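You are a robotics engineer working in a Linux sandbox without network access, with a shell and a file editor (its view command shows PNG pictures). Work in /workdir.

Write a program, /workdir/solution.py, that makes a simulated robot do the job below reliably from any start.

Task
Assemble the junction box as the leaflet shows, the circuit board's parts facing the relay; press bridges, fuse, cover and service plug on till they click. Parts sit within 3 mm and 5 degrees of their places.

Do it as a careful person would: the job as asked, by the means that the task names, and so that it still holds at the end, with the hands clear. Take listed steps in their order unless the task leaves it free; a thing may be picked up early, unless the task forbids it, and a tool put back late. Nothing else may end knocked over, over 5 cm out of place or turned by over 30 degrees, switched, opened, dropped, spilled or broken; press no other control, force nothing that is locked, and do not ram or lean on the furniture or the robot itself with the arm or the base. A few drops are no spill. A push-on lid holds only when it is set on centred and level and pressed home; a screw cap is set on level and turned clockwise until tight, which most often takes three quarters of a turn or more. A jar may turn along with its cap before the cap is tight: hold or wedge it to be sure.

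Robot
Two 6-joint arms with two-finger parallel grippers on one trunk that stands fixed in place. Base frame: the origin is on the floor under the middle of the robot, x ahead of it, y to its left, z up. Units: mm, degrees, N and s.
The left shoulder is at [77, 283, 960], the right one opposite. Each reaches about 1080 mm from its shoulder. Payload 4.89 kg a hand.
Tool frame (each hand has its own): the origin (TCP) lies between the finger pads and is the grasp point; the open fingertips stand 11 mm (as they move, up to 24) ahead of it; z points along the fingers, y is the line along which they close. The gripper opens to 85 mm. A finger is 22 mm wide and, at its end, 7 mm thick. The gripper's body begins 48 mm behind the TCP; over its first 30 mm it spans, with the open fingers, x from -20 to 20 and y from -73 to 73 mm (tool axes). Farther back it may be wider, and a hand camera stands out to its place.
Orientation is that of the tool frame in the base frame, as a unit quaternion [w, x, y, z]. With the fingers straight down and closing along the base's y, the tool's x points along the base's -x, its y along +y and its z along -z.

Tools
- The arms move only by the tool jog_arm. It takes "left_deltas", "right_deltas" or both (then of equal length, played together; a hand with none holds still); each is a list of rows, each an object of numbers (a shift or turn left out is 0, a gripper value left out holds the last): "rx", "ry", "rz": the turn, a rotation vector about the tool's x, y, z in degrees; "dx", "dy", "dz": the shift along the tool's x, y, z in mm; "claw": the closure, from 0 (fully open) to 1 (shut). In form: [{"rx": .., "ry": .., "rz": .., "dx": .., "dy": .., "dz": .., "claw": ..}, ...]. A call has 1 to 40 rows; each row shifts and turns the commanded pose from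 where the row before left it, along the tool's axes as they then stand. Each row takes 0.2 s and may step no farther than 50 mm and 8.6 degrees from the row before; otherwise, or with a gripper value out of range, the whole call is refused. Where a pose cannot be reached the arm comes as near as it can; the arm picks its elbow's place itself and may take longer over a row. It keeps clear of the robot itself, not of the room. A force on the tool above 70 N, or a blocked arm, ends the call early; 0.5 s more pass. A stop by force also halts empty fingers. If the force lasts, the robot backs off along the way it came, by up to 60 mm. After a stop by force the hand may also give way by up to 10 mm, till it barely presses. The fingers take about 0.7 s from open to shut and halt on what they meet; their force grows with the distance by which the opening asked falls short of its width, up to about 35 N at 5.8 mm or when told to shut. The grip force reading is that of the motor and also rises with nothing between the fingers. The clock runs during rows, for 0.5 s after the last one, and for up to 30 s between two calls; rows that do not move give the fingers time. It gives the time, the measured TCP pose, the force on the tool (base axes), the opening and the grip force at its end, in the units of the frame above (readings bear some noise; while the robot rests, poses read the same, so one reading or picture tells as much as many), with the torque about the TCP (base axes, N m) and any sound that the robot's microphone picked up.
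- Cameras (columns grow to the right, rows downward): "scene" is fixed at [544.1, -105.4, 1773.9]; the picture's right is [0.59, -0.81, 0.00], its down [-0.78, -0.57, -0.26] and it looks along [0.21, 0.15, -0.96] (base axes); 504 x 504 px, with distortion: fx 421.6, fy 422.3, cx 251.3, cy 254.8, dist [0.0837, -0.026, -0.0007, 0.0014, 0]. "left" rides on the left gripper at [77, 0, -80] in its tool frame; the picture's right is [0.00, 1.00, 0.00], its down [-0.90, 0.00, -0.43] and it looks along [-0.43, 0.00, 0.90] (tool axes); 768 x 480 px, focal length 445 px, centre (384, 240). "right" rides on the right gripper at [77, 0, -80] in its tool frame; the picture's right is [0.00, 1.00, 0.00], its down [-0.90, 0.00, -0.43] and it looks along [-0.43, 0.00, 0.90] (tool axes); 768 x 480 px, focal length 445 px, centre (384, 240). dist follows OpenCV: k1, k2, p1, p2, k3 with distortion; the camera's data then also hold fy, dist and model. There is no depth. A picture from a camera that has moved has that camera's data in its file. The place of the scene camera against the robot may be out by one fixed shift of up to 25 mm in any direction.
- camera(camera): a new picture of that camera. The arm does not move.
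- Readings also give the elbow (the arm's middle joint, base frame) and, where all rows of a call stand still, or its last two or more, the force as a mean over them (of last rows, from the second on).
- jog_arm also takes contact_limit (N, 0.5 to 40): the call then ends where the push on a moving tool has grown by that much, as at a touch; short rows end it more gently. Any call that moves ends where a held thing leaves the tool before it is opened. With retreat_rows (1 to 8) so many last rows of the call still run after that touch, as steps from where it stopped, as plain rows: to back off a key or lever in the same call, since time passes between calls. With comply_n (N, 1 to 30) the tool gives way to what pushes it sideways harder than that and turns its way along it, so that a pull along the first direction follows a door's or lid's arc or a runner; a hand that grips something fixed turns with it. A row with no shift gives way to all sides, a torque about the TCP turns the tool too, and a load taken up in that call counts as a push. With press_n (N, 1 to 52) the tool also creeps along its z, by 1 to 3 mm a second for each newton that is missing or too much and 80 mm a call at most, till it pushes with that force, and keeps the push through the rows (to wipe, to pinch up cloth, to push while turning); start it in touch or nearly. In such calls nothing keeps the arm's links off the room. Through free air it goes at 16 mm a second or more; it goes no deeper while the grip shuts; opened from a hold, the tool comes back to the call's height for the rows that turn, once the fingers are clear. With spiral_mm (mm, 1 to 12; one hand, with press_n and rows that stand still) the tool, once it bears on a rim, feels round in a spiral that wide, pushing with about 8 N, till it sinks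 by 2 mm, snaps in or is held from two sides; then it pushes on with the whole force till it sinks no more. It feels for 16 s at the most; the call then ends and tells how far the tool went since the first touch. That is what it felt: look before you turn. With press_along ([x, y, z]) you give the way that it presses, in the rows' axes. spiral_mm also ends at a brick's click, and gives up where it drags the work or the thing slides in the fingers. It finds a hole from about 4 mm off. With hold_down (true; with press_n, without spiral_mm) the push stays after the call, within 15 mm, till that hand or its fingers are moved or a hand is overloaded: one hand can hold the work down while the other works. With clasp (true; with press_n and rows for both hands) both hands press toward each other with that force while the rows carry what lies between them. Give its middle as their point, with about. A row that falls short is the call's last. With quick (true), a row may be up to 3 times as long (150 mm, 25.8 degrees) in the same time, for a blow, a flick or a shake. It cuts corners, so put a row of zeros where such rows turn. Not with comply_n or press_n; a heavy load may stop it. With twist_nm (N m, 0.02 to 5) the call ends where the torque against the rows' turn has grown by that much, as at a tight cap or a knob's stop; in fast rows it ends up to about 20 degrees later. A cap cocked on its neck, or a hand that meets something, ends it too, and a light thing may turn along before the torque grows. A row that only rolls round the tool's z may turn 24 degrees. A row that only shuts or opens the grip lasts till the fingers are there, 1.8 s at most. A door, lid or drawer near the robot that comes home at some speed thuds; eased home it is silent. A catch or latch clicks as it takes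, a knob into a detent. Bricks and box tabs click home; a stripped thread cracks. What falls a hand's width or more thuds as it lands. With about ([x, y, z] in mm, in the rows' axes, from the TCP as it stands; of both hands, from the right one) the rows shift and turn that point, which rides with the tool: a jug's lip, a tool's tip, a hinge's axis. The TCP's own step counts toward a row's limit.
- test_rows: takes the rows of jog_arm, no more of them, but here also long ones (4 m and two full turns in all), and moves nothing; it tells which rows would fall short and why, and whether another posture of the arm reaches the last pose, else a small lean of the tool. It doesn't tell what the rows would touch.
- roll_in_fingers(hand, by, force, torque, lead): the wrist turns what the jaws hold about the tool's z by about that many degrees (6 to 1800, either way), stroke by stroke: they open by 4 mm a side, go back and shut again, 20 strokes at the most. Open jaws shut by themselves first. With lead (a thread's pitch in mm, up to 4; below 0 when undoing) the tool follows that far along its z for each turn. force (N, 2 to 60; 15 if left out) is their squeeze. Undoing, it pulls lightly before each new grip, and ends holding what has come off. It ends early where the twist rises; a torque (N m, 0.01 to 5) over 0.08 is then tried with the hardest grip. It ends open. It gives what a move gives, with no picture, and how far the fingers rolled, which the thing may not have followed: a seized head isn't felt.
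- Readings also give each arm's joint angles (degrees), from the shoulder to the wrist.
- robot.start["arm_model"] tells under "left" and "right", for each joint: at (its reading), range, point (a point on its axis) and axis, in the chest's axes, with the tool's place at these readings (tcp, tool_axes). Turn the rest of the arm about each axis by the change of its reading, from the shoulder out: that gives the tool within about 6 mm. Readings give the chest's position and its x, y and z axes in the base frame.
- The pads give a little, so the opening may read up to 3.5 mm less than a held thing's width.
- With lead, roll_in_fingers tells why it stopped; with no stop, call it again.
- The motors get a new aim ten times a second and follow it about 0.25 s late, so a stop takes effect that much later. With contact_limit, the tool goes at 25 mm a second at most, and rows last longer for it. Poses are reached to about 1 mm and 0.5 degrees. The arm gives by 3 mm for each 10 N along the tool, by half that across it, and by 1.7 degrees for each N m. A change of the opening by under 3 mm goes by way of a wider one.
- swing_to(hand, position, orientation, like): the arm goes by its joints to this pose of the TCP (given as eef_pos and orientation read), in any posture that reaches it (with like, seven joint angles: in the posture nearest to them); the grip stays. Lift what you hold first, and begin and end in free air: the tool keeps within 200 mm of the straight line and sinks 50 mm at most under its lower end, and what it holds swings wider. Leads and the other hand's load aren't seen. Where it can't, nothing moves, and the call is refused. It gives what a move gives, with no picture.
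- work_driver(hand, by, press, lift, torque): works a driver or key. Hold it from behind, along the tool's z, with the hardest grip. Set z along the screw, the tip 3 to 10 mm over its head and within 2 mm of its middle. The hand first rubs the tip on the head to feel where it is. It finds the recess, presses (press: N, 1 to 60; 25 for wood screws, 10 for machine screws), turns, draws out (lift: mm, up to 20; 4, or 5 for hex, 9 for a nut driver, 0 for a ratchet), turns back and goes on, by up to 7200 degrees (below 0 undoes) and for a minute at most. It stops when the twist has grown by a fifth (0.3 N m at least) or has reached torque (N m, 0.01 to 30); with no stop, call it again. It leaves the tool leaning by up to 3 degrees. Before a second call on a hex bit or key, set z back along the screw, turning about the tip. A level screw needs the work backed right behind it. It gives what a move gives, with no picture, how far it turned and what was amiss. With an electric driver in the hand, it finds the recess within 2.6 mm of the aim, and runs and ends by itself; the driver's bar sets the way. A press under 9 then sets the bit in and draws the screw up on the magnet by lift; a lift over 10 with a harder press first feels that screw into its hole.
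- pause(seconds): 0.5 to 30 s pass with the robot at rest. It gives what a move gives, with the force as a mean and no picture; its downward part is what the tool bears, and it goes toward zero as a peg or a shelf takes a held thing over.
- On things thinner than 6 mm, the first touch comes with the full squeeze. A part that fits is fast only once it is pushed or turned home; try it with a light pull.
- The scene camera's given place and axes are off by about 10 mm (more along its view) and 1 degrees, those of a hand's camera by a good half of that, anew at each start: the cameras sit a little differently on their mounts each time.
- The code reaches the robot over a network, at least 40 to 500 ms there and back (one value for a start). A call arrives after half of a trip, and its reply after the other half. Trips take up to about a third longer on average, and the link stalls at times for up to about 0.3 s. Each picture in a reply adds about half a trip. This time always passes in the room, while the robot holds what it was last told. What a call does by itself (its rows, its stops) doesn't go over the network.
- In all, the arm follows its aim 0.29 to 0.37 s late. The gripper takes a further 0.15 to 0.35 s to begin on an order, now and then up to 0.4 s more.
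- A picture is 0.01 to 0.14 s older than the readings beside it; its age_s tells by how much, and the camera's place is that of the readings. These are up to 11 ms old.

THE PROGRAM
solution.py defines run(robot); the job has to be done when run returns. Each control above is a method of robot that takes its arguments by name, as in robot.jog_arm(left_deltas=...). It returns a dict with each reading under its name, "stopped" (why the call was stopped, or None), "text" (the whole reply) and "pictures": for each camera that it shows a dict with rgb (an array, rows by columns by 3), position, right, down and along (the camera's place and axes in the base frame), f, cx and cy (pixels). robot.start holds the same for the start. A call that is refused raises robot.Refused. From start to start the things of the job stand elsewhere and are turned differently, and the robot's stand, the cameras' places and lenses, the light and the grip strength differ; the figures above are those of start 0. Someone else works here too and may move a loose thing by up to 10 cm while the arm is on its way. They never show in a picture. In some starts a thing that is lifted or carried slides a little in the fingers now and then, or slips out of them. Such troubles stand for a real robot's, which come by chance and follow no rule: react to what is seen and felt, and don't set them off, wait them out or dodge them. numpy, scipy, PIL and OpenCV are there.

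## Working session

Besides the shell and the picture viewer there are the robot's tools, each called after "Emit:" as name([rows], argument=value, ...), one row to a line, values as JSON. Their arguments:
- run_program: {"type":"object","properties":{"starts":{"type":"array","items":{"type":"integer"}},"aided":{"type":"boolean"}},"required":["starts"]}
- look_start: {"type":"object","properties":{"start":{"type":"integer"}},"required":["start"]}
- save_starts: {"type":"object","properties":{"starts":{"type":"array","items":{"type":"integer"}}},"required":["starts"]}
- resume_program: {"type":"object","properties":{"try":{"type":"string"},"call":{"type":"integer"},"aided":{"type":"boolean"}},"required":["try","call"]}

Start 0 reads:
clock: 0.0
left_eef_pos: [584.6, 351.2, 1021.6]
left_orientation: [0.0, 0.0, 1.0, 0.0]
left_ft_force: [-0.1, -0.2, 0.4]
left_wrist_torque: [0.01, 0.02, 0.03]
left_finger_gap: 85.3
left_grip_force: 0.1
left_joint angles: [-7.2, 5.2, 0.0, 102.5, 107.7, 90.0, -7.2]
left_elbow: [97.6, 417.3, 1382.7]
right_eef_pos: [563.8, -249.3, 1030.3]
right_orientation: [0.0, 0.0, 1.0, 0.0]
right_ft_force: [0.8, 0.2, -0.3]
right_wrist_torque: [0.01, 0.0, 0.0]
right_finger_gap: 85.1
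right_grip_force: 0.1
right_joint angles: [4.1, 5.2, 0.0, 101.2, 106.4, 90.0, 4.1]
right_elbow: [98.8, -407.0, 1381.2]
chest position: [0.0, 0.0, 959.9]
chest axes: [[1.0, 0.0, 0.0], [0.0, 1.0, 0.0], [0.0, 0.0, 1.0]]
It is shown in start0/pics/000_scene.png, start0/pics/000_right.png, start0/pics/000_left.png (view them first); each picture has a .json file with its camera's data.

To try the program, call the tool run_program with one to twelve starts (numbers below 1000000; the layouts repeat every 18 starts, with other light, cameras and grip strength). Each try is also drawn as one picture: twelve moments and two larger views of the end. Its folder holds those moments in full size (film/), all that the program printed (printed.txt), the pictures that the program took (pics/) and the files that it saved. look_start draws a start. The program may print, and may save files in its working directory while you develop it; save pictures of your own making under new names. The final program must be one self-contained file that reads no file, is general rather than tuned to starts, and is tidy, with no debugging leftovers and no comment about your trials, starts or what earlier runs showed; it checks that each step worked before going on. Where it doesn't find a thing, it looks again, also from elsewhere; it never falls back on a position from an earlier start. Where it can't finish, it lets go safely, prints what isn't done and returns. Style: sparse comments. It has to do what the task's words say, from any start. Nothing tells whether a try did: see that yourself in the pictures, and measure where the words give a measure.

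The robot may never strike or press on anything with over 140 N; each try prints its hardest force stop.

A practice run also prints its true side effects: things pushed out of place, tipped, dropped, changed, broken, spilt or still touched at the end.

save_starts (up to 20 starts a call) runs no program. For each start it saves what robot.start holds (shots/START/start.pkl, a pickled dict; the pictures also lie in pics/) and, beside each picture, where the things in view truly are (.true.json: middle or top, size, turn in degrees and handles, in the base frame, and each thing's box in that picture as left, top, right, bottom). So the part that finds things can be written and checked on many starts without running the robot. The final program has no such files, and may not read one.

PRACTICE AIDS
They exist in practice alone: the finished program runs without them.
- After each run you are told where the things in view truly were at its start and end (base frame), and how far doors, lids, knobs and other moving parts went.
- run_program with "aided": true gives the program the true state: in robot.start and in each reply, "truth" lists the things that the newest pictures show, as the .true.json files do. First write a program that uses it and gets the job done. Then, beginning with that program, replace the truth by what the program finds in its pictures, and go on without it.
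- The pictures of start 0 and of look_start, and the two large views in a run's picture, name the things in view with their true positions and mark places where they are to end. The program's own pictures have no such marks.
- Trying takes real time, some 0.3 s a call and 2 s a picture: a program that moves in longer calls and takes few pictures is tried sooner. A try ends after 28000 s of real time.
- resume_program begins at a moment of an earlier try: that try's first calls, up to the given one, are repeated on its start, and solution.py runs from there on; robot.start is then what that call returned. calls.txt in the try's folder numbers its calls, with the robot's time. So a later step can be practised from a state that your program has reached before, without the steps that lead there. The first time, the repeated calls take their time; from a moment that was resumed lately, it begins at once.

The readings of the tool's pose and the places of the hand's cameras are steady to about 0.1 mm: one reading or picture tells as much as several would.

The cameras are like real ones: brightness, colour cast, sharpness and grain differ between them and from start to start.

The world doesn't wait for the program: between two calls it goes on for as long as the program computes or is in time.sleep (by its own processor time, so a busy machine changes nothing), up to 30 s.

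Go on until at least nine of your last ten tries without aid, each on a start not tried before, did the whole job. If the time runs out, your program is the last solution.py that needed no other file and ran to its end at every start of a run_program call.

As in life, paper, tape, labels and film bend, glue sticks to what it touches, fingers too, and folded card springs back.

```bash
cd /workdir; ls -laR . | head -50; cat start0/pics/*.json; nproc; free -g; python3 -c "import cv2, scipy, numpy; print(cv2.__version__, scipy.__version__, numpy.__version__)"; pip list 2>/dev/null
```

```text
.:
total 16
drwxr-xr-x  4 agent agent 4096 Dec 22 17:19 .
drwxr-xr-x 22 root  root  4096 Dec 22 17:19 ..
drwxr-xr-x  2 agent agent 4096 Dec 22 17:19 pics
drwxr-xr-x  3 agent agent 4096 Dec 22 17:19 start0

./pics:
total 8
drwxr-xr-x 2 agent agent 4096 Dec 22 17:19 .
drwxr-xr-x 4 agent agent 4096 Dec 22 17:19 ..

./start0:
total 12
drwxr-xr-x 3 agent agent 4096 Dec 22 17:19 .
drwxr-xr-x 4 agent agent 4096 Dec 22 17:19 ..
drwxr-xr-x 2 agent agent 4096 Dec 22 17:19 pics

./start0/pics:
total 1152
drwxr-xr-x 2 agent agent   4096 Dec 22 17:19 .
drwxr-xr-x 3 agent agent   4096 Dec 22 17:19 ..
-rw-r--r-- 1 agent agent    193 Jan  1  1970 000_left.json
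-rw-r--r-- 1 agent agent 409397 Jan  1  1970 000_left.png
-rw-r--r-- 1 agent agent    191 Jan  1  1970 000_right.json
-rw-r--r-- 1 agent agent 385174 Jan  1  1970 000_right.png
-rw-r--r-- 1 agent agent    274 Jan  1  1970 000_scene.json
-rw-r--r-- 1 agent agent 358440 Jan  1  1970 000_scene.png
{"position": [507.2, 351.4, 1101.8], "right": [0.0001, 1.0, 0.0007], "down": [0.9032, -0.0004, 0.4292], "along": [0.4292, 0.0006, -0.9032], "f": 445.0, "cx": 384.0, "cy": 240.0, "age_s": 0.031}{"position": [486.0, -249.8, 1110.9], "right": [0.0, 1.0, 0.0009], "down": [0.9032, -0.0004, 0.4292], "along": [0.4292, 0.0008, -0.9032], "f": 445.0, "cx": 384.0, "cy": 240.0, "age_s": 0.025}{"position": [544.1, -105.4, 1773.9], "right": [0.5871, -0.8095, 0.0], "down": [-0.7811, -0.5665, -0.2624], "along": [0.2124, 0.1541, -0.965], "f": 421.6, "cx": 251.3, "cy": 254.8, "fy": 422.3, "dist": [0.0837, -0.026, -0.0007, 0.0014, 0], "model": "radial", "age_s": 0.043}2
               total        used        free      shared  buff/cache   available
Mem:               3           0           3           0           0           3
Swap:              0           0           0
4.12.0 1.16.1 2.3.5
```

View /workdir/start0/pics/000_scene.png

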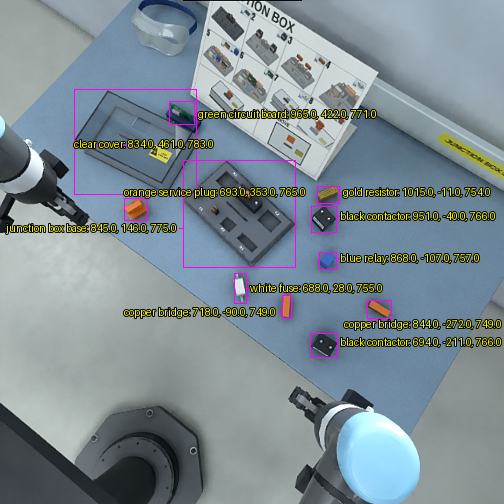

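View /workdir/start0/pics/000_right.png

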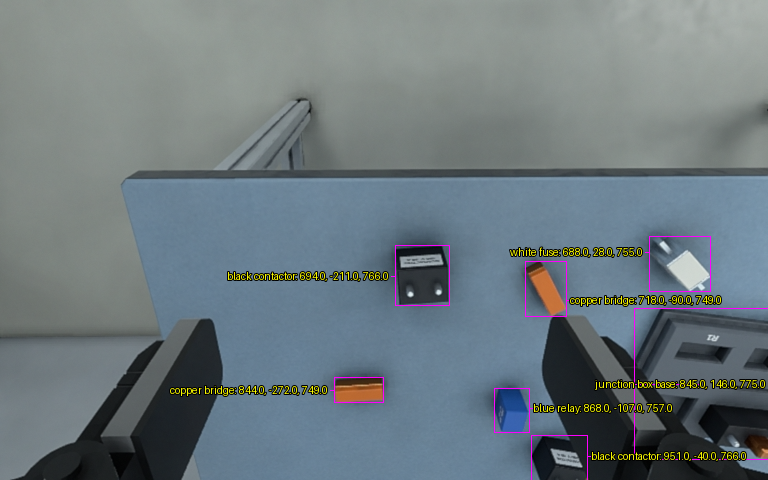

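View /workdir/start0/pics/000_left.png

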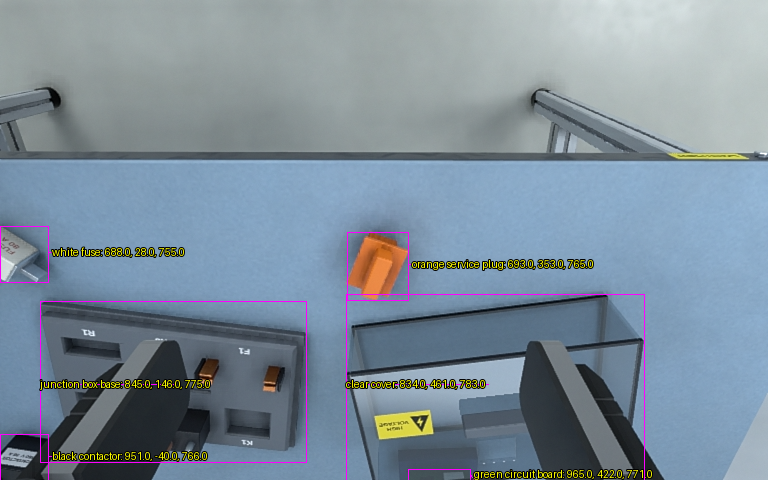

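Emit:
save_starts(starts=[0,1,2,3,4,5,6,7,8,9,10,11,12,13,14,15,16,17])

```text
shots/0: start.pkl, pics/000_scene.true.json, pics/000_right.true.json, pics/000_left.true.json
shots/1: start.pkl, pics/000_scene.true.json, pics/000_right.true.json, pics/000_left.true.json
shots/2: start.pkl, pics/000_scene.true.json, pics/000_right.true.json, pics/000_left.true.json
shots/3: start.pkl, pics/000_scene.true.json, pics/000_right.true.json, pics/000_left.true.json
shots/4: start.pkl, pics/000_scene.true.json, pics/000_right.true.json, pics/000_left.true.json
shots/5: start.pkl, pics/000_scene.true.json, pics/000_right.true.json, pics/000_left.true.json
shots/6: start.pkl, pics/000_scene.true.json, pics/000_right.true.json, pics/000_left.true.json
shots/7: start.pkl, pics/000_scene.true.json, pics/000_right.true.json, pics/000_left.true.json
shots/8: start.pkl, pics/000_scene.true.json, pics/000_right.true.json, pics/000_left.true.json
shots/9: start.pkl, pics/000_scene.true.json, pics/000_right.true.json, pics/000_left.true.json
shots/10: start.pkl, pics/000_scene.true.json, pics/000_right.true.json, pics/000_left.true.json
shots/11: start.pkl, pics/000_scene.true.json, pics/000_right.true.json, pics/000_left.true.json
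shots/12: start.pkl, pics/000_scene.true.json, pics/000_right.true.json, pics/000_left.true.json
shots/13: start.pkl, pics/000_scene.true.json, pics/000_right.true.json, pics/000_left.true.json
shots/14: start.pkl, pics/000_scene.true.json, pics/000_right.true.json, pics/000_left.true.json
shots/15: start.pkl, pics/000_scene.true.json, pics/000_right.true.json, pics/000_left.true.json
shots/16: start.pkl, pics/000_scene.true.json, pics/000_right.true.json, pics/000_left.true.json
shots/17: start.pkl, pics/000_scene.true.json, pics/000_right.true.json, pics/000_left.true.json
```

```bash
cd /workdir; ls -R shots/0; cat shots/0/pics/000_scene.true.json; echo; python3 -c "
import pickle, pprint
s=pickle.load(open('shots/0/start.pkl','rb'))
for k,v in s.items():
    if k=='pictures':
        for c,p in v.items():
            print(c,{kk:(vv if kk!='rgb' else vv.shape) for kk,vv in p.items()})
    else:
        print(k, ':'); pprint.pprint(v,width=200)
"
```

```text
shots/0:
pics
start.pkl

shots/0/pics:
000_left.json
000_left.png
000_left.true.json
000_right.json
000_right.png
000_right.true.json
000_scene.json
000_scene.png
000_scene.true.json
{"time_s": 0.0, "things": [{"name": "junction box base", "centre": [845.0, 146.0, 775.0], "size": [250.0, 160.0, 70.0], "yaw": -99.0, "tilt": 0, "foot_top_z": [740.0, 810.0], "box": [183, 160, 295, 267]}, {"name": "black contactor", "centre": [951.0, -40.0, 766.0], "size": [44.0, 36.0, 53.0], "yaw": -104.0, "tilt": 0, "foot_top_z": [740.0, 793.0], "box": [311, 206, 336, 232]}, {"name": "black contactor", "centre": [694.0, -211.0, 766.0], "size": [44.0, 36.0, 53.0], "yaw": -86.0, "tilt": 0, "foot_top_z": [740.0, 793.0], "box": [310, 333, 337, 357]}, {"name": "blue relay", "centre": [868.0, -107.0, 757.0], "size": [30.0, 24.0, 34.0],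 "yaw": 176.0, "tilt": 0, "foot_top_z": [740.0, 774.0], "box": [319, 252, 336, 269]}, {"name": "gold resistor", "centre": [1015.0, -11.0, 754.0], "size": [50.0, 18.0, 28.0], "yaw": 151.0, "tilt": 0, "foot_top_z": [740.0, 768.0], "box": [317, 186, 339, 203]}, {"name": "green circuit board", "centre": [965.0, 422.0, 771.0], "size": [70.0, 8.0, 55.0], "yaw": -87.0, "tilt": 3, "foot_top_z": [744.0, 799.0], "box": [169, 101, 194, 124]}, {"name": "white fuse", "centre": [688.0, 28.0, 755.0], "size": [72.0, 22.0, 30.0], "yaw": 47.0, "tilt": 0, "foot_top_z": [740.0, 770.0], "box": [234, 273, 246, 303]}, {"name": "copper bridge", "centre": [844.0, -272.0, 749.0], "size": [51.0, 16.0, 19.0], "yaw": -86.0, "tilt": 0, "foot_top_z": [740.0, 759.0], "box": [367, 300, 391, 318]}, {"name": "copper bridge", "centre": [718.0, -90.0, 749.0], "size": [51.0, 16.0, 19.0], "yaw": -149.0, "tilt": 0, "foot_top_z": [740.0, 759.0], "box": [282, 295, 291, 318]}, {"name": "clear cover", "centre": [834.0, 461.0, 783.0], "size": [245.0, 155.0, 87.0], "yaw": -81.0, "tilt": 0, "foot_top_z": [740.0, 827.0], "box": [74, 89, 196, 194]}, {"name": "orange service plug", "centre": [693.0, 353.0, 765.0], "size": [48.0, 38.0, 50.0], "yaw": -20.0, "tilt": 0, "foot_top_z": [740.0, 790.0], "box": [124, 198, 147, 220]}]}
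stopped :
None
text :
('clock: 0.0\n'
 'left_eef_pos: [584.6, 351.2, 1021.6]\n'
 'left_orientation: [0.0, 0.0, 1.0, 0.0]\n'
 'left_ft_force: [-0.1, -0.2, 0.4]\n'
 'left_wrist_torque: [0.01, 0.02, 0.03]\n'
 'left_finger_gap: 85.3\n'
 'left_grip_force: 0.1\n'
 'left_joint angles: [-7.2, 5.2, 0.0, 102.5, 107.7, 90.0, -7.2]\n'
 'left_elbow: [97.6, 417.3, 1382.7]\n'
 'right_eef_pos: [563.8, -249.3, 1030.3]\n'
 'right_orientation: [0.0, 0.0, 1.0, 0.0]\n'
 'right_ft_force: [0.8, 0.2, -0.3]\n'
 'right_wrist_torque: [0.01, 0.0, 0.0]\n'
 'right_finger_gap: 85.1\n'
 'right_grip_force: 0.1\n'
 'right_joint angles: [4.1, 5.2, 0.0, 101.2, 106.4, 90.0, 4.1]\n'
 'right_elbow: [98.8, -407.0, 1381.2]\n'
 'chest position: [0.0, 0.0, 959.9]\n'
 'chest axes: [[1.0, 0.0, 0.0], [0.0, 1.0, 0.0], [0.0, 0.0, 1.0]]')
clock :
0.0
left_eef_pos :
[584.6, 351.2, 1021.6]
left_orientation :
[0.0, 0.0, 1.0, 0.0]
left_ft_force :
[-0.1, -0.2, 0.4]
left_wrist_torque :
[0.01, 0.02, 0.03]
left_finger_gap :
85.3
left_grip_force :
0.1
left_joint angles :
[-7.2, 5.2, 0.0, 102.5, 107.7, 90.0, -7.2]
left_elbow :
[97.6, 417.3, 1382.7]
right_eef_pos :
[563.8, -249.3, 1030.3]
right_orientation :
[0.0, 0.0, 1.0, 0.0]
right_ft_force :
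[0.8, 0.2, -0.3]
right_wrist_torque :
[0.01, 0.0, 0.0]
right_finger_gap :
85.1
right_grip_force :
0.1
right_joint angles :
[4.1, 5.2, 0.0, 101.2, 106.4, 90.0, 4.1]
right_elbow :
[98.8, -407.0, 1381.2]
chest position :
[0.0, 0.0, 959.9]
chest axes :
[[1.0, 0.0, 0.0], [0.0, 1.0, 0.0], [0.0, 0.0, 1.0]]
scene {'position': array([ 544.1, -105.4, 1773.9]), 'right': array([ 0.5871, -0.8095,  0.    ]), 'down': array([-0.7811, -0.5665, -0.2624]), 'along': array([ 0.2124,  0.1541, -0.965 ]), 'f': 421.6, 'cx': 251.3, 'cy': 254.8, 'fy': 422.3, 'dist': array([ 0.0837, -0.026 , -0.0007,  0.0014,  0.    ]), 'model': 'radial', 'age_s': 0.043, 'rgb': (504, 504, 3)}
right {'position': array([ 486. , -249.8, 1110.9]), 'right': array([0.e+00, 1.e+00, 9.e-04]), 'down': array([ 9.032e-01, -4.000e-04,  4.292e-01]), 'along': array([ 4.292e-01,  8.000e-04, -9.032e-01]), 'f': 445.0, 'cx': 384.0, 'cy': 240.0, 'age_s': 0.025, 'rgb': (480, 768, 3)}
left {'position': array([ 507.2,  351.4, 1101.8]), 'right': array([1.e-04, 1.e+00, 7.e-04]), 'down': array([ 9.032e-01, -4.000e-04,  4.292e-01]), 'along': array([ 4.292e-01,  6.000e-04, -9.032e-01]), 'f': 445.0, 'cx': 384.0, 'cy': 240.0, 'age_s': 0.031, 'rgb': (480, 768, 3)}
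arm_model :
{'left': {'at': [-7.22, 5.21, 0.0, 102.53, 107.74, 90.0, -7.22],
          'axis': [[0.0, 0.0, -1.0], [-0.1257, 0.9921, 0.0], [0.0, 0.0, 0.0], [-0.1257, 0.9921, 0.0], [0.1257, -0.9921, 0.0], [0.9921, 0.1257, 0.0], [0.0, 0.0, 1.0]],
          'point': [[60.0, 420.0, 0.0], [77.3, 283.1, 0.0], [77.3, 283.1, 0.0], [99.2, 417.9, 423.2], [469.6, 464.8, 303.8], [485.5, 338.8, 303.8], [584.7, 351.4, 203.8]],
          'range': [[-170.0, 170.0], [-95.0, 112.0], [0.0, 0.0], [2.0, 164.0], [-66.0, 273.0], [-170.0, 170.0], [-175.0, 175.0]],
          'slides': [False, False, False, False, False, False, False],
          'tcp': [584.7, 351.4, 61.7],
          'tool_axes': [[-1.0, 0.0, 0.0], [0.0, 1.0, 0.0], [0.0, 0.0, -1.0]]},
 'right': {'at': [4.14, 5.25, 0.0, 101.18, 106.42, 90.0, 4.14],
           'axis': [[0.0, 0.0, 1.0], [-0.0722, 0.9974, 0.0], [0.0, 0.0, 0.0], [-0.0722, 0.9974, 0.0], [0.0722, -0.9974, 0.0], [-0.9974, -0.0722, 0.0], [0.0, 0.0, -1.0]],
           'point': [[60.0, -420.0, 0.0], [50.0, -282.4, 0.0], [50.0, -282.4, 0.0], [98.3, -410.2, 423.2], [473.3, -383.1, 312.4], [464.1, -256.4, 312.4], [563.8, -249.2, 212.4]],
           'range': [[-170.0, 170.0], [-95.0, 112.0], [0.0, 0.0], [2.0, 164.0], [-66.0, 273.0], [-170.0, 170.0], [-175.0, 175.0]],
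           'slides': [False, False, False, False, False, False, False],
           'tcp': [563.8, -249.2, 70.3],
           'tool_axes': [[-1.0, 0.0, 0.0], [0.0, 1.0, 0.0], [0.0, 0.0, -1.0]]}}
```

```bash
cd /workdir; mkdir -p tmp; python3 -c "
import pickle, numpy as np, cv2, json
ims=[]
for i in range(18):
    s=pickle.load(open(f'shots/{i}/start.pkl','rb'))
    ims.append(s['pictures']['scene']['rgb'][:,:,::-1])
    t=json.load(open(f'shots/{i}/pics/000_scene.true.json'))
    p=s['pictures']['scene']
    print(i, s['left_eef_pos'], s['right_eef_pos'], s['chest position'], p['position'], p['f'], s['pictures']['left']['f'])
    for th in t['things']: print('    ',th['name'],th['centre'],th['size'],th['yaw'],th['tilt'],th['foot_top_z'])
for k in range(3):
    cv2.imwrite(f'tmp/m{k}.png',np.vstack([np.hstack(ims[k*6+r*3:k*6+r*3+3]) for r in range(2)]))
"
```

```text
0 [584.6, 351.2, 1021.6] [563.8, -249.3, 1030.3] [0.0, 0.0, 959.9] [ 544.1 -105.4 1773.9] 421.6 445.0
     junction box base [845.0, 146.0, 775.0] [250.0, 160.0, 70.0] -99.0 0 [740.0, 810.0]
     black contactor [951.0, -40.0, 766.0] [44.0, 36.0, 53.0] -104.0 0 [740.0, 793.0]
     black contactor [694.0, -211.0, 766.0] [44.0, 36.0, 53.0] -86.0 0 [740.0, 793.0]
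     blue relay [868.0, -107.0, 757.0] [30.0, 24.0, 34.0] 176.0 0 [740.0, 774.0]
     gold resistor [1015.0, -11.0, 754.0] [50.0, 18.0, 28.0] 151.0 0 [740.0, 768.0]
     green circuit board [965.0, 422.0, 771.0] [70.0, 8.0, 55.0] -87.0 3 [744.0, 799.0]
     white fuse [688.0, 28.0, 755.0] [72.0, 22.0, 30.0] 47.0 0 [740.0, 770.0]
     copper bridge [844.0, -272.0, 749.0] [51.0, 16.0, 19.0] -86.0 0 [740.0, 759.0]
     copper bridge [718.0, -90.0, 749.0] [51.0, 16.0, 19.0] -149.0 0 [740.0, 759.0]
     clear cover [834.0, 461.0, 783.0] [245.0, 155.0, 87.0] -81.0 0 [740.0, 827.0]
     orange service plug [693.0, 353.0, 765.0] [48.0, 38.0, 50.0] -20.0 0 [740.0, 790.0]
1 [544.9, 131.6, 1091.2] [566.0, -324.8, 1084.8] [-0.1, 0.1, 959.9] [ 514.1 -103.4 1736.4] 484.8 445.0
     junction box base [786.0, 34.0, 775.0] [250.0, 160.0, 70.0] 10.0 0 [740.0, 810.0]
     black contactor [725.0, -294.0, 766.0] [44.0, 36.0, 53.0] 169.0 0 [740.0, 793.0]
     black contactor [726.0, -219.0, 766.0] [44.0, 36.0, 53.0] 75.0 0 [740.0, 793.0]
     blue relay [592.0, -1.0, 757.0] [30.0, 24.0, 34.0] 122.0 0 [740.0, 774.0]
     gold resistor [783.0, -205.0, 754.0] [50.0, 18.0, 28.0] -102.0 0 [740.0, 768.0]
     green circuit board [907.0, 208.0, 771.0] [70.0, 8.0, 55.0] -89.0 3 [744.0, 799.0]
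     white fuse [796.0, -117.0, 755.0] [72.0, 22.0, 30.0] -13.0 0 [740.0, 770.0]
     copper bridge [646.0, -271.0, 749.0] [51.0, 16.0, 19.0] 67.0 0 [740.0, 759.0]
     copper bridge [921.0, -183.0, 749.0] [51.0, 16.0, 19.0] -91.0 0 [740.0, 759.0]
     clear cover [746.0, 312.0, 783.0] [245.0, 155.0, 87.0] -88.0 0 [740.0, 827.0]
     orange service plug [600.0, 166.0, 765.0] [48.0, 38.0, 50.0] -161.0 0 [740.0, 790.0]
2 [610.8, 224.7, 1065.9] [558.1, -370.9, 997.6] [-0.2, 0.0, 960.0] [ 413.  -180.  1757.6] 501.0 445.0
     junction box base [659.0, 78.0, 775.0] [250.0, 160.0, 70.0] -92.0 0 [740.0, 810.0]
     black contactor [629.0, -270.0, 766.0] [44.0, 36.0, 53.0] 111.0 0 [740.0, 793.0]
     black contactor [632.0, -152.0, 766.0] [44.0, 36.0, 53.0] 87.0 0 [740.0, 793.0]
     blue relay [462.0, 64.0, 757.0] [30.0, 24.0, 34.0] 46.0 0 [740.0, 774.0]
     gold resistor [541.0, -298.0, 754.0] [50.0, 18.0, 28.0] 16.0 0 [740.0, 768.0]
     green circuit board [786.0, 358.0, 771.0] [70.0, 8.0, 55.0] -124.0 3 [744.0, 799.0]
     white fuse [482.0, -38.0, 755.0] [72.0, 22.0, 30.0] 23.0 0 [740.0, 770.0]
     copper bridge [703.0, -189.0, 749.0] [51.0, 16.0, 19.0] 59.0 0 [740.0, 759.0]
     copper bridge [482.0, -170.0, 749.0] [51.0, 16.0, 19.0] 28.0 0 [740.0, 759.0]
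     clear cover [568.0, 375.0, 783.0] [245.0, 155.0, 87.0] -177.0 0 [740.0, 827.0]
     orange service plug [482.0, 137.0, 765.0] [48.0, 38.0, 50.0] -67.0 0 [740.0, 790.0]
     board holder [790.0, 355.0, 748.0] [90.0, 36.0, 16.0] -124.0 0 [740.0, 756.0]
3 [621.3, 325.7, 1069.0] [666.1, -224.7, 987.0] [-0.1, -0.0, 960.0] [ 446.1  109.3 1768.5] 586.1 445.0
     junction box base [635.0, 86.0, 775.0] [250.0, 160.0, 70.0] 5.0 0 [740.0, 810.0]
     black contactor [668.0, -259.0, 766.0] [44.0, 36.0, 53.0] 147.0 0 [740.0, 793.0]
     black contactor [705.0, -107.0, 766.0] [44.0, 36.0, 53.0] -81.0 0 [740.0, 793.0]
     blue relay [830.0, -14.0, 757.0] [30.0, 24.0, 34.0] 100.0 0 [740.0, 774.0]
     gold resistor [557.0, -162.0, 754.0] [50.0, 18.0, 28.0] 128.0 0 [740.0, 768.0]
     green circuit board [839.0, 310.0, 771.0] [70.0, 8.0, 55.0] -105.0 3 [744.0, 799.0]
     white fuse [743.0, -38.0, 755.0] [72.0, 22.0, 30.0] 169.0 0 [740.0, 770.0]
     copper bridge [543.0, -235.0, 749.0] [51.0, 16.0, 19.0] -33.0 0 [740.0, 759.0]
     copper bridge [604.0, -50.0, 749.0] [51.0, 16.0, 19.0] 94.0 0 [740.0, 759.0]
     clear cover [685.0, 417.0, 783.0] [245.0, 155.0, 87.0] -99.0 0 [740.0, 827.0]
     orange service plug [595.0, 224.0, 765.0] [48.0, 38.0, 50.0] -69.0 0 [740.0, 790.0]
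     board holder [843.0, 309.0, 748.0] [90.0, 36.0, 16.0] -105.0 0 [740.0, 756.0]
4 [700.4, 351.2, 1034.1] [519.9, -209.5, 1015.4] [0.1, 0.1, 959.9] [ 413.1  184.4 2129.6] 605.1 445.0
     junction box base [810.0, 118.0, 775.0] [250.0, 160.0, 70.0] -93.0 0 [740.0, 810.0]
     black contactor [783.0, -278.0, 766.0] [44.0, 36.0, 53.0] 145.0 0 [740.0, 793.0]
     black contactor [942.0, -30.0, 766.0] [44.0, 36.0, 53.0] 93.0 0 [740.0, 793.0]
     blue relay [741.0, -177.0, 757.0] [30.0, 24.0, 34.0] -89.0 0 [740.0, 774.0]
     gold resistor [801.0, -349.0, 754.0] [50.0, 18.0, 28.0] -28.0 0 [740.0, 768.0]
     green circuit board [927.0, 321.0, 771.0] [70.0, 8.0, 55.0] -52.0 3 [744.0, 799.0]
     white fuse [810.0, -92.0, 755.0] [72.0, 22.0, 30.0] 109.0 0 [740.0, 770.0]
     copper bridge [910.0, -188.0, 749.0] [51.0, 16.0, 19.0] 108.0 0 [740.0, 759.0]
     copper bridge [706.0, -108.0, 749.0] [51.0, 16.0, 19.0] -145.0 0 [740.0, 759.0]
     clear cover [721.0, 425.0, 783.0] [245.0, 155.0, 87.0] -98.0 0 [740.0, 827.0]
     orange service plug [626.0, 184.0, 765.0] [48.0, 38.0, 50.0] 91.0 0 [740.0, 790.0]
     board holder [931.0, 324.0, 748.0] [90.0, 36.0, 16.0] -52.0 0 [740.0, 756.0]
5 [517.1, 216.3, 1073.1] [536.2, -163.0, 1016.1] [0.2, 0.1, 959.8] [ 508.   172.2 1794.6] 477.7 445.0
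     junction box base [710.0, 45.0, 775.0] [250.0, 160.0, 70.0] -93.0 0 [740.0, 810.0]
     black contactor [562.0, 51.0, 766.0] [44.0, 36.0, 53.0] 73.0 0 [740.0, 793.0]
     black contactor [843.0, 178.0, 766.0] [44.0, 36.0, 53.0] -17.0 0 [740.0, 793.0]
     blue relay [644.0, -225.0, 757.0] [30.0, 24.0, 34.0] 124.0 0 [740.0, 774.0]
     gold resistor [669.0, -304.0, 754.0] [50.0, 18.0, 28.0] 176.0 0 [740.0, 768.0]
     green circuit board [873.0, 302.0, 771.0] [70.0, 8.0, 55.0] -103.0 3 [744.0, 799.0]
     white fuse [563.0, 144.0, 755.0] [72.0, 22.0, 30.0] -88.0 0 [740.0, 770.0]
     copper bridge [560.0, -180.0, 749.0] [51.0, 16.0, 19.0] 149.0 0 [740.0, 759.0]
     copper bridge [564.0, -90.0, 749.0] [51.0, 16.0, 19.0] 97.0 0 [740.0, 759.0]
     clear cover [751.0, 378.0, 783.0] [245.0, 155.0, 87.0] -90.0 0 [740.0, 827.0]
     orange service plug [581.0, 394.0, 765.0] [48.0, 38.0, 50.0] -179.0 0 [740.0, 790.0]
6 [519.5, 287.9, 1029.3] [669.8, -288.8, 1025.6] [0.2, 0.0, 960.0] [ 420.9   89.2 1773.9] 473.8 445.0
     junction box base [700.0, 109.0, 775.0] [250.0, 160.0, 70.0] 175.0 0 [740.0, 810.0]
     black contactor [495.0, 113.0, 766.0] [44.0, 36.0, 53.0] -174.0 0 [740.0, 793.0]
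     black contactor [633.0, -124.0, 766.0] [44.0, 36.0, 53.0] 5.0 0 [740.0, 793.0]
     blue relay [553.0, -14.0, 757.0] [30.0, 24.0, 34.0] -158.0 0 [740.0, 774.0]
     gold resistor [541.0, -183.0, 754.0] [50.0, 18.0, 28.0] -88.0 0 [740.0, 768.0]
     green circuit board [789.0, 265.0, 771.0] [70.0, 8.0, 55.0] -88.0 3 [744.0, 799.0]
     white fuse [762.0, -79.0, 755.0] [72.0, 22.0, 30.0] -43.0 0 [740.0, 770.0]
     copper bridge [566.0, -71.0, 749.0] [51.0, 16.0, 19.0] -4.0 0 [740.0, 759.0]
     copper bridge [730.0, -197.0, 749.0] [51.0, 16.0, 19.0] 118.0 0 [740.0, 759.0]
     clear cover [625.0, 389.0, 783.0] [245.0, 155.0, 87.0] 59.0 0 [740.0, 827.0]
     orange service plug [802.0, 484.0, 765.0] [48.0, 38.0, 50.0] -107.0 0 [740.0, 790.0]
     board holder [794.0, 266.0, 748.0] [90.0, 36.0, 16.0] -88.0 0 [740.0, 756.0]
7 [599.9, 225.5, 1094.0] [511.2, -304.9, 1012.1] [-0.0, -0.0, 960.2] [ 329.   -19.9 1761. ] 500.3 445.0
     junction box base [625.0, 50.0, 775.0] [250.0, 160.0, 70.0] -90.0 0 [740.0, 810.0]
     black contactor [602.0, -282.0, 766.0] [44.0, 36.0, 53.0] 12.0 0 [740.0, 793.0]
     black contactor [756.0, -115.0, 766.0] [44.0, 36.0, 53.0] 18.0 0 [740.0, 793.0]
     blue relay [532.0, -175.0, 757.0] [30.0, 24.0, 34.0] -69.0 0 [740.0, 774.0]
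     gold resistor [796.0, 63.0, 754.0] [50.0, 18.0, 28.0] 53.0 0 [740.0, 768.0]
     green circuit board [730.0, 339.0, 771.0] [70.0, 8.0, 55.0] -80.0 3 [744.0, 799.0]
     white fuse [513.0, -263.0, 755.0] [72.0, 22.0, 30.0] -101.0 0 [740.0, 770.0]
     copper bridge [686.0, -321.0, 749.0] [51.0, 16.0, 19.0] 165.0 0 [740.0, 759.0]
     copper bridge [645.0, -160.0, 749.0] [51.0, 16.0, 19.0] -111.0 0 [740.0, 759.0]
     clear cover [557.0, 362.0, 783.0] [245.0, 155.0, 87.0] -74.0 0 [740.0, 827.0]
     orange service plug [470.0, 39.0, 765.0] [48.0, 38.0, 50.0] 88.0 0 [740.0, 790.0]
     board holder [734.0, 340.0, 748.0] [90.0, 36.0, 16.0] -80.0 0 [740.0, 756.0]
8 [546.9, 123.0, 1081.8] [684.7, -389.2, 1009.6] [0.0, 0.1, 959.9] [ 536.6   49.3 1813.7] 462.5 445.0
     junction box base [750.0, -45.0, 775.0] [250.0, 160.0, 70.0] -70.0 0 [740.0, 810.0]
     black contactor [951.0, -160.0, 766.0] [44.0, 36.0, 53.0] -10.0 0 [740.0, 793.0]
     black contactor [808.0, -274.0, 766.0] [44.0, 36.0, 53.0] 154.0 0 [740.0, 793.0]
     blue relay [957.0, -333.0, 757.0] [30.0, 24.0, 34.0] 105.0 0 [740.0, 774.0]
     gold resistor [738.0, -453.0, 754.0] [50.0, 18.0, 28.0] -88.0 0 [740.0, 768.0]
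     green circuit board [929.0, 248.0, 771.0] [70.0, 8.0, 55.0] -104.0 3 [744.0, 799.0]
     white fuse [726.0, -272.0, 755.0] [72.0, 22.0, 30.0] 53.0 0 [740.0, 770.0]
     copper bridge [603.0, -136.0, 749.0] [51.0, 16.0, 19.0] 81.0 0 [740.0, 759.0]
     copper bridge [616.0, -251.0, 749.0] [51.0, 16.0, 19.0] -62.0 0 [740.0, 759.0]
     clear cover [775.0, 263.0, 783.0] [245.0, 155.0, 87.0] -105.0 0 [740.0, 827.0]
     orange service plug [622.0, 275.0, 765.0] [48.0, 38.0, 50.0] 30.0 0 [740.0, 790.0]
9 [556.6, 204.6, 1038.3] [612.6, -323.2, 1067.9] [0.1, 0.2, 960.1] [ 432.4   25.  1764.9] 435.4 445.0
     junction box base [692.0, 25.0, 775.0] [250.0, 160.0, 70.0] 165.0 0 [740.0, 810.0]
     black contactor [712.0, -172.0, 766.0] [44.0, 36.0, 53.0] -158.0 0 [740.0, 793.0]
     black contactor [831.0, -187.0, 766.0] [44.0, 36.0, 53.0] -125.0 0 [740.0, 793.0]
     blue relay [516.0, -48.0, 757.0] [30.0, 24.0, 34.0] 170.0 0 [740.0, 774.0]
     gold resistor [500.0, -240.0, 754.0] [50.0, 18.0, 28.0] 95.0 0 [740.0, 768.0]
     green circuit board [805.0, 217.0, 771.0] [70.0, 8.0, 55.0] -70.0 3 [744.0, 799.0]
     white fuse [622.0, 185.0, 755.0] [72.0, 22.0, 30.0] 45.0 0 [740.0, 770.0]
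     copper bridge [530.0, -170.0, 749.0] [51.0, 16.0, 19.0] -121.0 0 [740.0, 759.0]
     copper bridge [713.0, -275.0, 749.0] [51.0, 16.0, 19.0] -168.0 0 [740.0, 759.0]
     clear cover [659.0, 387.0, 783.0] [245.0, 155.0, 87.0] -100.0 0 [740.0, 827.0]
     orange service plug [497.0, 66.0, 765.0] [48.0, 38.0, 50.0] -85.0 0 [740.0, 790.0]
     board holder [810.0, 219.0, 748.0] [90.0, 36.0, 16.0] -70.0 0 [740.0, 756.0]
10 [602.8, 110.3, 1054.1] [529.8, -389.5, 985.0] [0.1, -0.1, 959.9] [ 243.3  -14.  2139.3] 666.8 445.0
     junction box base [599.0, 34.0, 775.0] [250.0, 160.0, 70.0] 8.0 0 [740.0, 810.0]
     black contactor [834.0, 45.0, 766.0] [44.0, 36.0, 53.0] -168.0 0 [740.0, 793.0]
     black contactor [741.0, -177.0, 766.0] [44.0, 36.0, 53.0] 40.0 0 [740.0, 793.0]
     blue relay [638.0, -272.0, 757.0] [30.0, 24.0, 34.0] -14.0 0 [740.0, 774.0]
     gold resistor [569.0, -297.0, 754.0] [50.0, 18.0, 28.0] -68.0 0 [740.0, 768.0]
     green circuit board [832.0, 239.0, 771.0] [70.0, 8.0, 55.0] -72.0 3 [744.0, 799.0]
     white fuse [670.0, -423.0, 755.0] [72.0, 22.0, 30.0] -69.0 0 [740.0, 770.0]
     copper bridge [593.0, -149.0, 749.0] [51.0, 16.0, 19.0] 166.0 0 [740.0, 759.0]
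     copper bridge [530.0, -228.0, 749.0] [51.0, 16.0, 19.0] -15.0 0 [740.0, 759.0]
     clear cover [680.0, 321.0, 783.0] [245.0, 155.0, 87.0] -78.0 0 [740.0, 827.0]
     orange service plug [525.0, 232.0, 765.0] [48.0, 38.0, 50.0] -80.0 0 [740.0, 790.0]
     board holder [836.0, 240.0, 748.0] [90.0, 36.0, 16.0] -72.0 0 [740.0, 756.0]
11 [624.4, 196.1, 989.7] [470.0, -363.0, 995.1] [0.0, -0.1, 960.0] [ 449.  -179.6 1864.2] 455.3 445.0
     junction box base [779.0, -53.0, 775.0] [250.0, 160.0, 70.0] -112.0 0 [740.0, 810.0]
     black contactor [612.0, -389.0, 766.0] [44.0, 36.0, 53.0] 8.0 0 [740.0, 793.0]
     black contactor [587.0, -521.0, 766.0] [44.0, 36.0, 53.0] -43.0 0 [740.0, 793.0]
     blue relay [584.0, 77.0, 757.0] [30.0, 24.0, 34.0] -164.0 0 [740.0, 774.0]
     gold resistor [560.0, -2.0, 754.0] [50.0, 18.0, 28.0] 145.0 0 [740.0, 768.0]
     green circuit board [865.0, 181.0, 771.0] [70.0, 8.0, 55.0] -96.0 3 [744.0, 799.0]
     white fuse [774.0, -287.0, 755.0] [72.0, 22.0, 30.0] -98.0 0 [740.0, 770.0]
     copper bridge [837.0, -297.0, 749.0] [51.0, 16.0, 19.0] -26.0 0 [740.0, 759.0]
     copper bridge [615.0, -65.0, 749.0] [51.0, 16.0, 19.0] -18.0 0 [740.0, 759.0]
     clear cover [724.0, 258.0, 783.0] [245.0, 155.0, 87.0] -84.0 0 [740.0, 827.0]
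     orange service plug [570.0, 176.0, 765.0] [48.0, 38.0, 50.0] 15.0 0 [740.0, 790.0]
     board holder [870.0, 180.0, 748.0] [90.0, 36.0, 16.0] -96.0 0 [740.0, 756.0]
12 [613.0, 166.1, 1082.7] [538.2, -373.6, 1091.6] [0.2, -0.1, 960.0] [ 535.4   16.4 1765.6] 474.2 445.0
     junction box base [753.0, -15.0, 775.0] [250.0, 160.0, 70.0] -77.0 0 [740.0, 810.0]
     black contactor [807.0, -447.0, 766.0] [44.0, 36.0, 53.0] 134.0 0 [740.0, 793.0]
     black contactor [890.0, -316.0, 766.0] [44.0, 36.0, 53.0] 105.0 0 [740.0, 793.0]
     blue relay [702.0, -190.0, 757.0] [30.0, 24.0, 34.0] 146.0 0 [740.0, 774.0]
     gold resistor [890.0, -370.0, 754.0] [50.0, 18.0, 28.0] 6.0 0 [740.0, 768.0]
     green circuit board [919.0, 261.0, 771.0] [70.0, 8.0, 55.0] -105.0 3 [744.0, 799.0]
     white fuse [916.0, 11.0, 755.0] [72.0, 22.0, 30.0] 103.0 0 [740.0, 770.0]
     copper bridge [785.0, -220.0, 749.0] [51.0, 16.0, 19.0] -180.0 0 [740.0, 759.0]
     copper bridge [710.0, -247.0, 749.0] [51.0, 16.0, 19.0] 151.0 0 [740.0, 759.0]
     clear cover [738.0, 252.0, 783.0] [245.0, 155.0, 87.0] 163.0 0 [740.0, 827.0]
     orange service plug [606.0, -33.0, 765.0] [48.0, 38.0, 50.0] 109.0 0 [740.0, 790.0]
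13 [634.6, 232.9, 1013.9] [703.5, -383.7, 1045.9] [-0.2, 0.0, 959.9] [ 298.4  -99.2 2073.9] 588.3 445.0
     junction box base [751.0, 129.0, 775.0] [250.0, 160.0, 70.0] -84.0 0 [740.0, 810.0]
     black contactor [1058.0, -75.0, 766.0] [44.0, 36.0, 53.0] 35.0 0 [740.0, 793.0]
     black contactor [832.0, -157.0, 766.0] [44.0, 36.0, 53.0] 81.0 0 [740.0, 793.0]
     blue relay [778.0, -188.0, 757.0] [30.0, 24.0, 34.0] -173.0 0 [740.0, 774.0]
     gold resistor [678.0, -29.0, 754.0] [50.0, 18.0, 28.0] 176.0 0 [740.0, 768.0]
     green circuit board [898.0, 333.0, 771.0] [70.0, 8.0, 55.0] -75.0 3 [744.0, 799.0]
     white fuse [928.0, -229.0, 755.0] [72.0, 22.0, 30.0] 144.0 0 [740.0, 770.0]
     copper bridge [624.0, 84.0, 749.0] [51.0, 16.0, 19.0] -92.0 0 [740.0, 759.0]
     copper bridge [618.0, -114.0, 749.0] [51.0, 16.0, 19.0] 50.0 0 [740.0, 759.0]
     clear cover [713.0, 417.0, 783.0] [245.0, 155.0, 87.0] 10.0 0 [740.0, 827.0]
     orange service plug [899.0, 166.0, 765.0] [48.0, 38.0, 50.0] 77.0 0 [740.0, 790.0]
     board holder [902.0, 334.0, 748.0] [90.0, 36.0, 16.0] -75.0 0 [740.0, 756.0]
14 [547.6, 262.9, 1080.1] [541.9, -143.8, 1087.8] [-0.1, -0.1, 960.0] [ 599.3  159.6 1823.9] 451.9 445.0
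     junction box base [824.0, 112.0, 775.0] [250.0, 160.0, 70.0] -98.0 0 [740.0, 810.0]
     black contactor [973.0, -32.0, 766.0] [44.0, 36.0, 53.0] 170.0 0 [740.0, 793.0]
     black contactor [966.0, -115.0, 766.0] [44.0, 36.0, 53.0] 98.0 0 [740.0, 793.0]
     blue relay [914.0, -186.0, 757.0] [30.0, 24.0, 34.0] 63.0 0 [740.0, 774.0]
     gold resistor [747.0, -189.0, 754.0] [50.0, 18.0, 28.0] -61.0 0 [740.0, 768.0]
     green circuit board [978.0, 378.0, 771.0] [70.0, 8.0, 55.0] -75.0 3 [744.0, 799.0]
     white fuse [632.0, 80.0, 755.0] [72.0, 22.0, 30.0] -99.0 0 [740.0, 770.0]
     copper bridge [783.0, -318.0, 749.0] [51.0, 16.0, 19.0] -40.0 0 [740.0, 759.0]
     copper bridge [864.0, -93.0, 749.0] [51.0, 16.0, 19.0] -104.0 0 [740.0, 759.0]
     clear cover [834.0, 415.0, 783.0] [245.0, 155.0, 87.0] -88.0 0 [740.0, 827.0]
     orange service plug [673.0, 417.0, 765.0] [48.0, 38.0, 50.0] -106.0 0 [740.0, 790.0]
15 [554.1, 82.5, 990.9] [517.0, -426.8, 993.0] [0.0, 0.1, 960.1] [ 411.1 -254.3 1744.2] 516.4 445.0
     junction box base [751.0, 37.0, 775.0] [250.0, 160.0, 70.0] -22.0 0 [740.0, 810.0]
     black contactor [876.0, -202.0, 766.0] [44.0, 36.0, 53.0] 74.0 0 [740.0, 793.0]
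     black contactor [767.0, -327.0, 766.0] [44.0, 36.0, 53.0] -66.0 0 [740.0, 793.0]
     blue relay [639.0, -253.0, 757.0] [30.0, 24.0, 34.0] 160.0 0 [740.0, 774.0]
     gold resistor [627.0, -386.0, 754.0] [50.0, 18.0, 28.0] 146.0 0 [740.0, 768.0]
     green circuit board [910.0, 317.0, 771.0] [70.0, 8.0, 55.0] -95.0 3 [744.0, 799.0]
     white fuse [583.0, -164.0, 755.0] [72.0, 22.0, 30.0] -106.0 0 [740.0, 770.0]
     copper bridge [797.0, -170.0, 749.0] [51.0, 16.0, 19.0] 144.0 0 [740.0, 759.0]
     copper bridge [696.0, -259.0, 749.0] [51.0, 16.0, 19.0] 47.0 0 [740.0, 759.0]
     clear cover [711.0, 330.0, 783.0] [245.0, 155.0, 87.0] 90.0 0 [740.0, 827.0]
     orange service plug [558.0, -33.0, 765.0] [48.0, 38.0, 50.0] -29.0 0 [740.0, 790.0]
16 [661.8, 278.4, 1038.5] [572.0, -219.2, 1053.2] [-0.0, 0.1, 960.0] [ 520.6  -31.4 1803. ] 374.9 445.0
     junction box base [771.0, -1.0, 775.0] [250.0, 160.0, 70.0] -91.0 0 [740.0, 810.0]
     black contactor [855.0, -211.0, 766.0] [44.0, 36.0, 53.0] 24.0 0 [740.0, 793.0]
     black contactor [768.0, -303.0, 766.0] [44.0, 36.0, 53.0] 177.0 0 [740.0, 793.0]
     blue relay [765.0, -166.0, 757.0] [30.0, 24.0, 34.0] 129.0 0 [740.0, 774.0]
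     gold resistor [628.0, -63.0, 754.0] [50.0, 18.0, 28.0] 95.0 0 [740.0, 768.0]
     green circuit board [912.0, 137.0, 771.0] [70.0, 8.0, 55.0] -124.0 3 [744.0, 799.0]
     white fuse [913.0, 15.0, 755.0] [72.0, 22.0, 30.0] 97.0 0 [740.0, 770.0]
     copper bridge [930.0, -289.0, 749.0] [51.0, 16.0, 19.0] 81.0 0 [740.0, 759.0]
     copper bridge [690.0, -208.0, 749.0] [51.0, 16.0, 19.0] -148.0 0 [740.0, 759.0]
     clear cover [765.0, 407.0, 783.0] [245.0, 155.0, 87.0] 74.0 0 [740.0, 827.0]
     orange service plug [833.0, 212.0, 765.0] [48.0, 38.0, 50.0] 86.0 0 [740.0, 790.0]
     board holder [916.0, 134.0, 748.0] [90.0, 36.0, 16.0] -124.0 0 [740.0, 756.0]
17 [619.7, 156.3, 1050.0] [595.8, -365.1, 1070.0] [0.0, 0.1, 960.0] [ 295.4  161.9 2081.1] 666.8 445.0
     junction box base [663.0, 59.0, 775.0] [250.0, 160.0, 70.0] 2.0 0 [740.0, 810.0]
     black contactor [768.0, -87.0, 766.0] [44.0, 36.0, 53.0] 18.0 0 [740.0, 793.0]
     black contactor [753.0, -360.0, 766.0] [44.0, 36.0, 53.0] -3.0 0 [740.0, 793.0]
     blue relay [646.0, -87.0, 757.0] [30.0, 24.0, 34.0] 113.0 0 [740.0, 774.0]
     gold resistor [597.0, -256.0, 754.0] [50.0, 18.0, 28.0] 9.0 0 [740.0, 768.0]
     green circuit board [889.0, 240.0, 771.0] [70.0, 8.0, 55.0] -88.0 3 [744.0, 799.0]
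     white fuse [709.0, -196.0, 755.0] [72.0, 22.0, 30.0] -123.0 0 [740.0, 770.0]
     copper bridge [844.0, -292.0, 749.0] [51.0, 16.0, 19.0] -126.0 0 [740.0, 759.0]
     copper bridge [631.0, -146.0, 749.0] [51.0, 16.0, 19.0] -38.0 0 [740.0, 759.0]
     clear cover [628.0, 336.0, 783.0] [245.0, 155.0, 87.0] -87.0 0 [740.0, 827.0]
     orange service plug [501.0, 12.0, 765.0] [48.0, 38.0, 50.0] 89.0 0 [740.0, 790.0]
     board holder [894.0, 240.0, 748.0] [90.0, 36.0, 16.0] -88.0 0 [740.0, 756.0]
     leaflet [944.0, -34.0, 873.0] [420.0, 193.0, 265.0] -89.0 0 [740.0, 1005.0]
```

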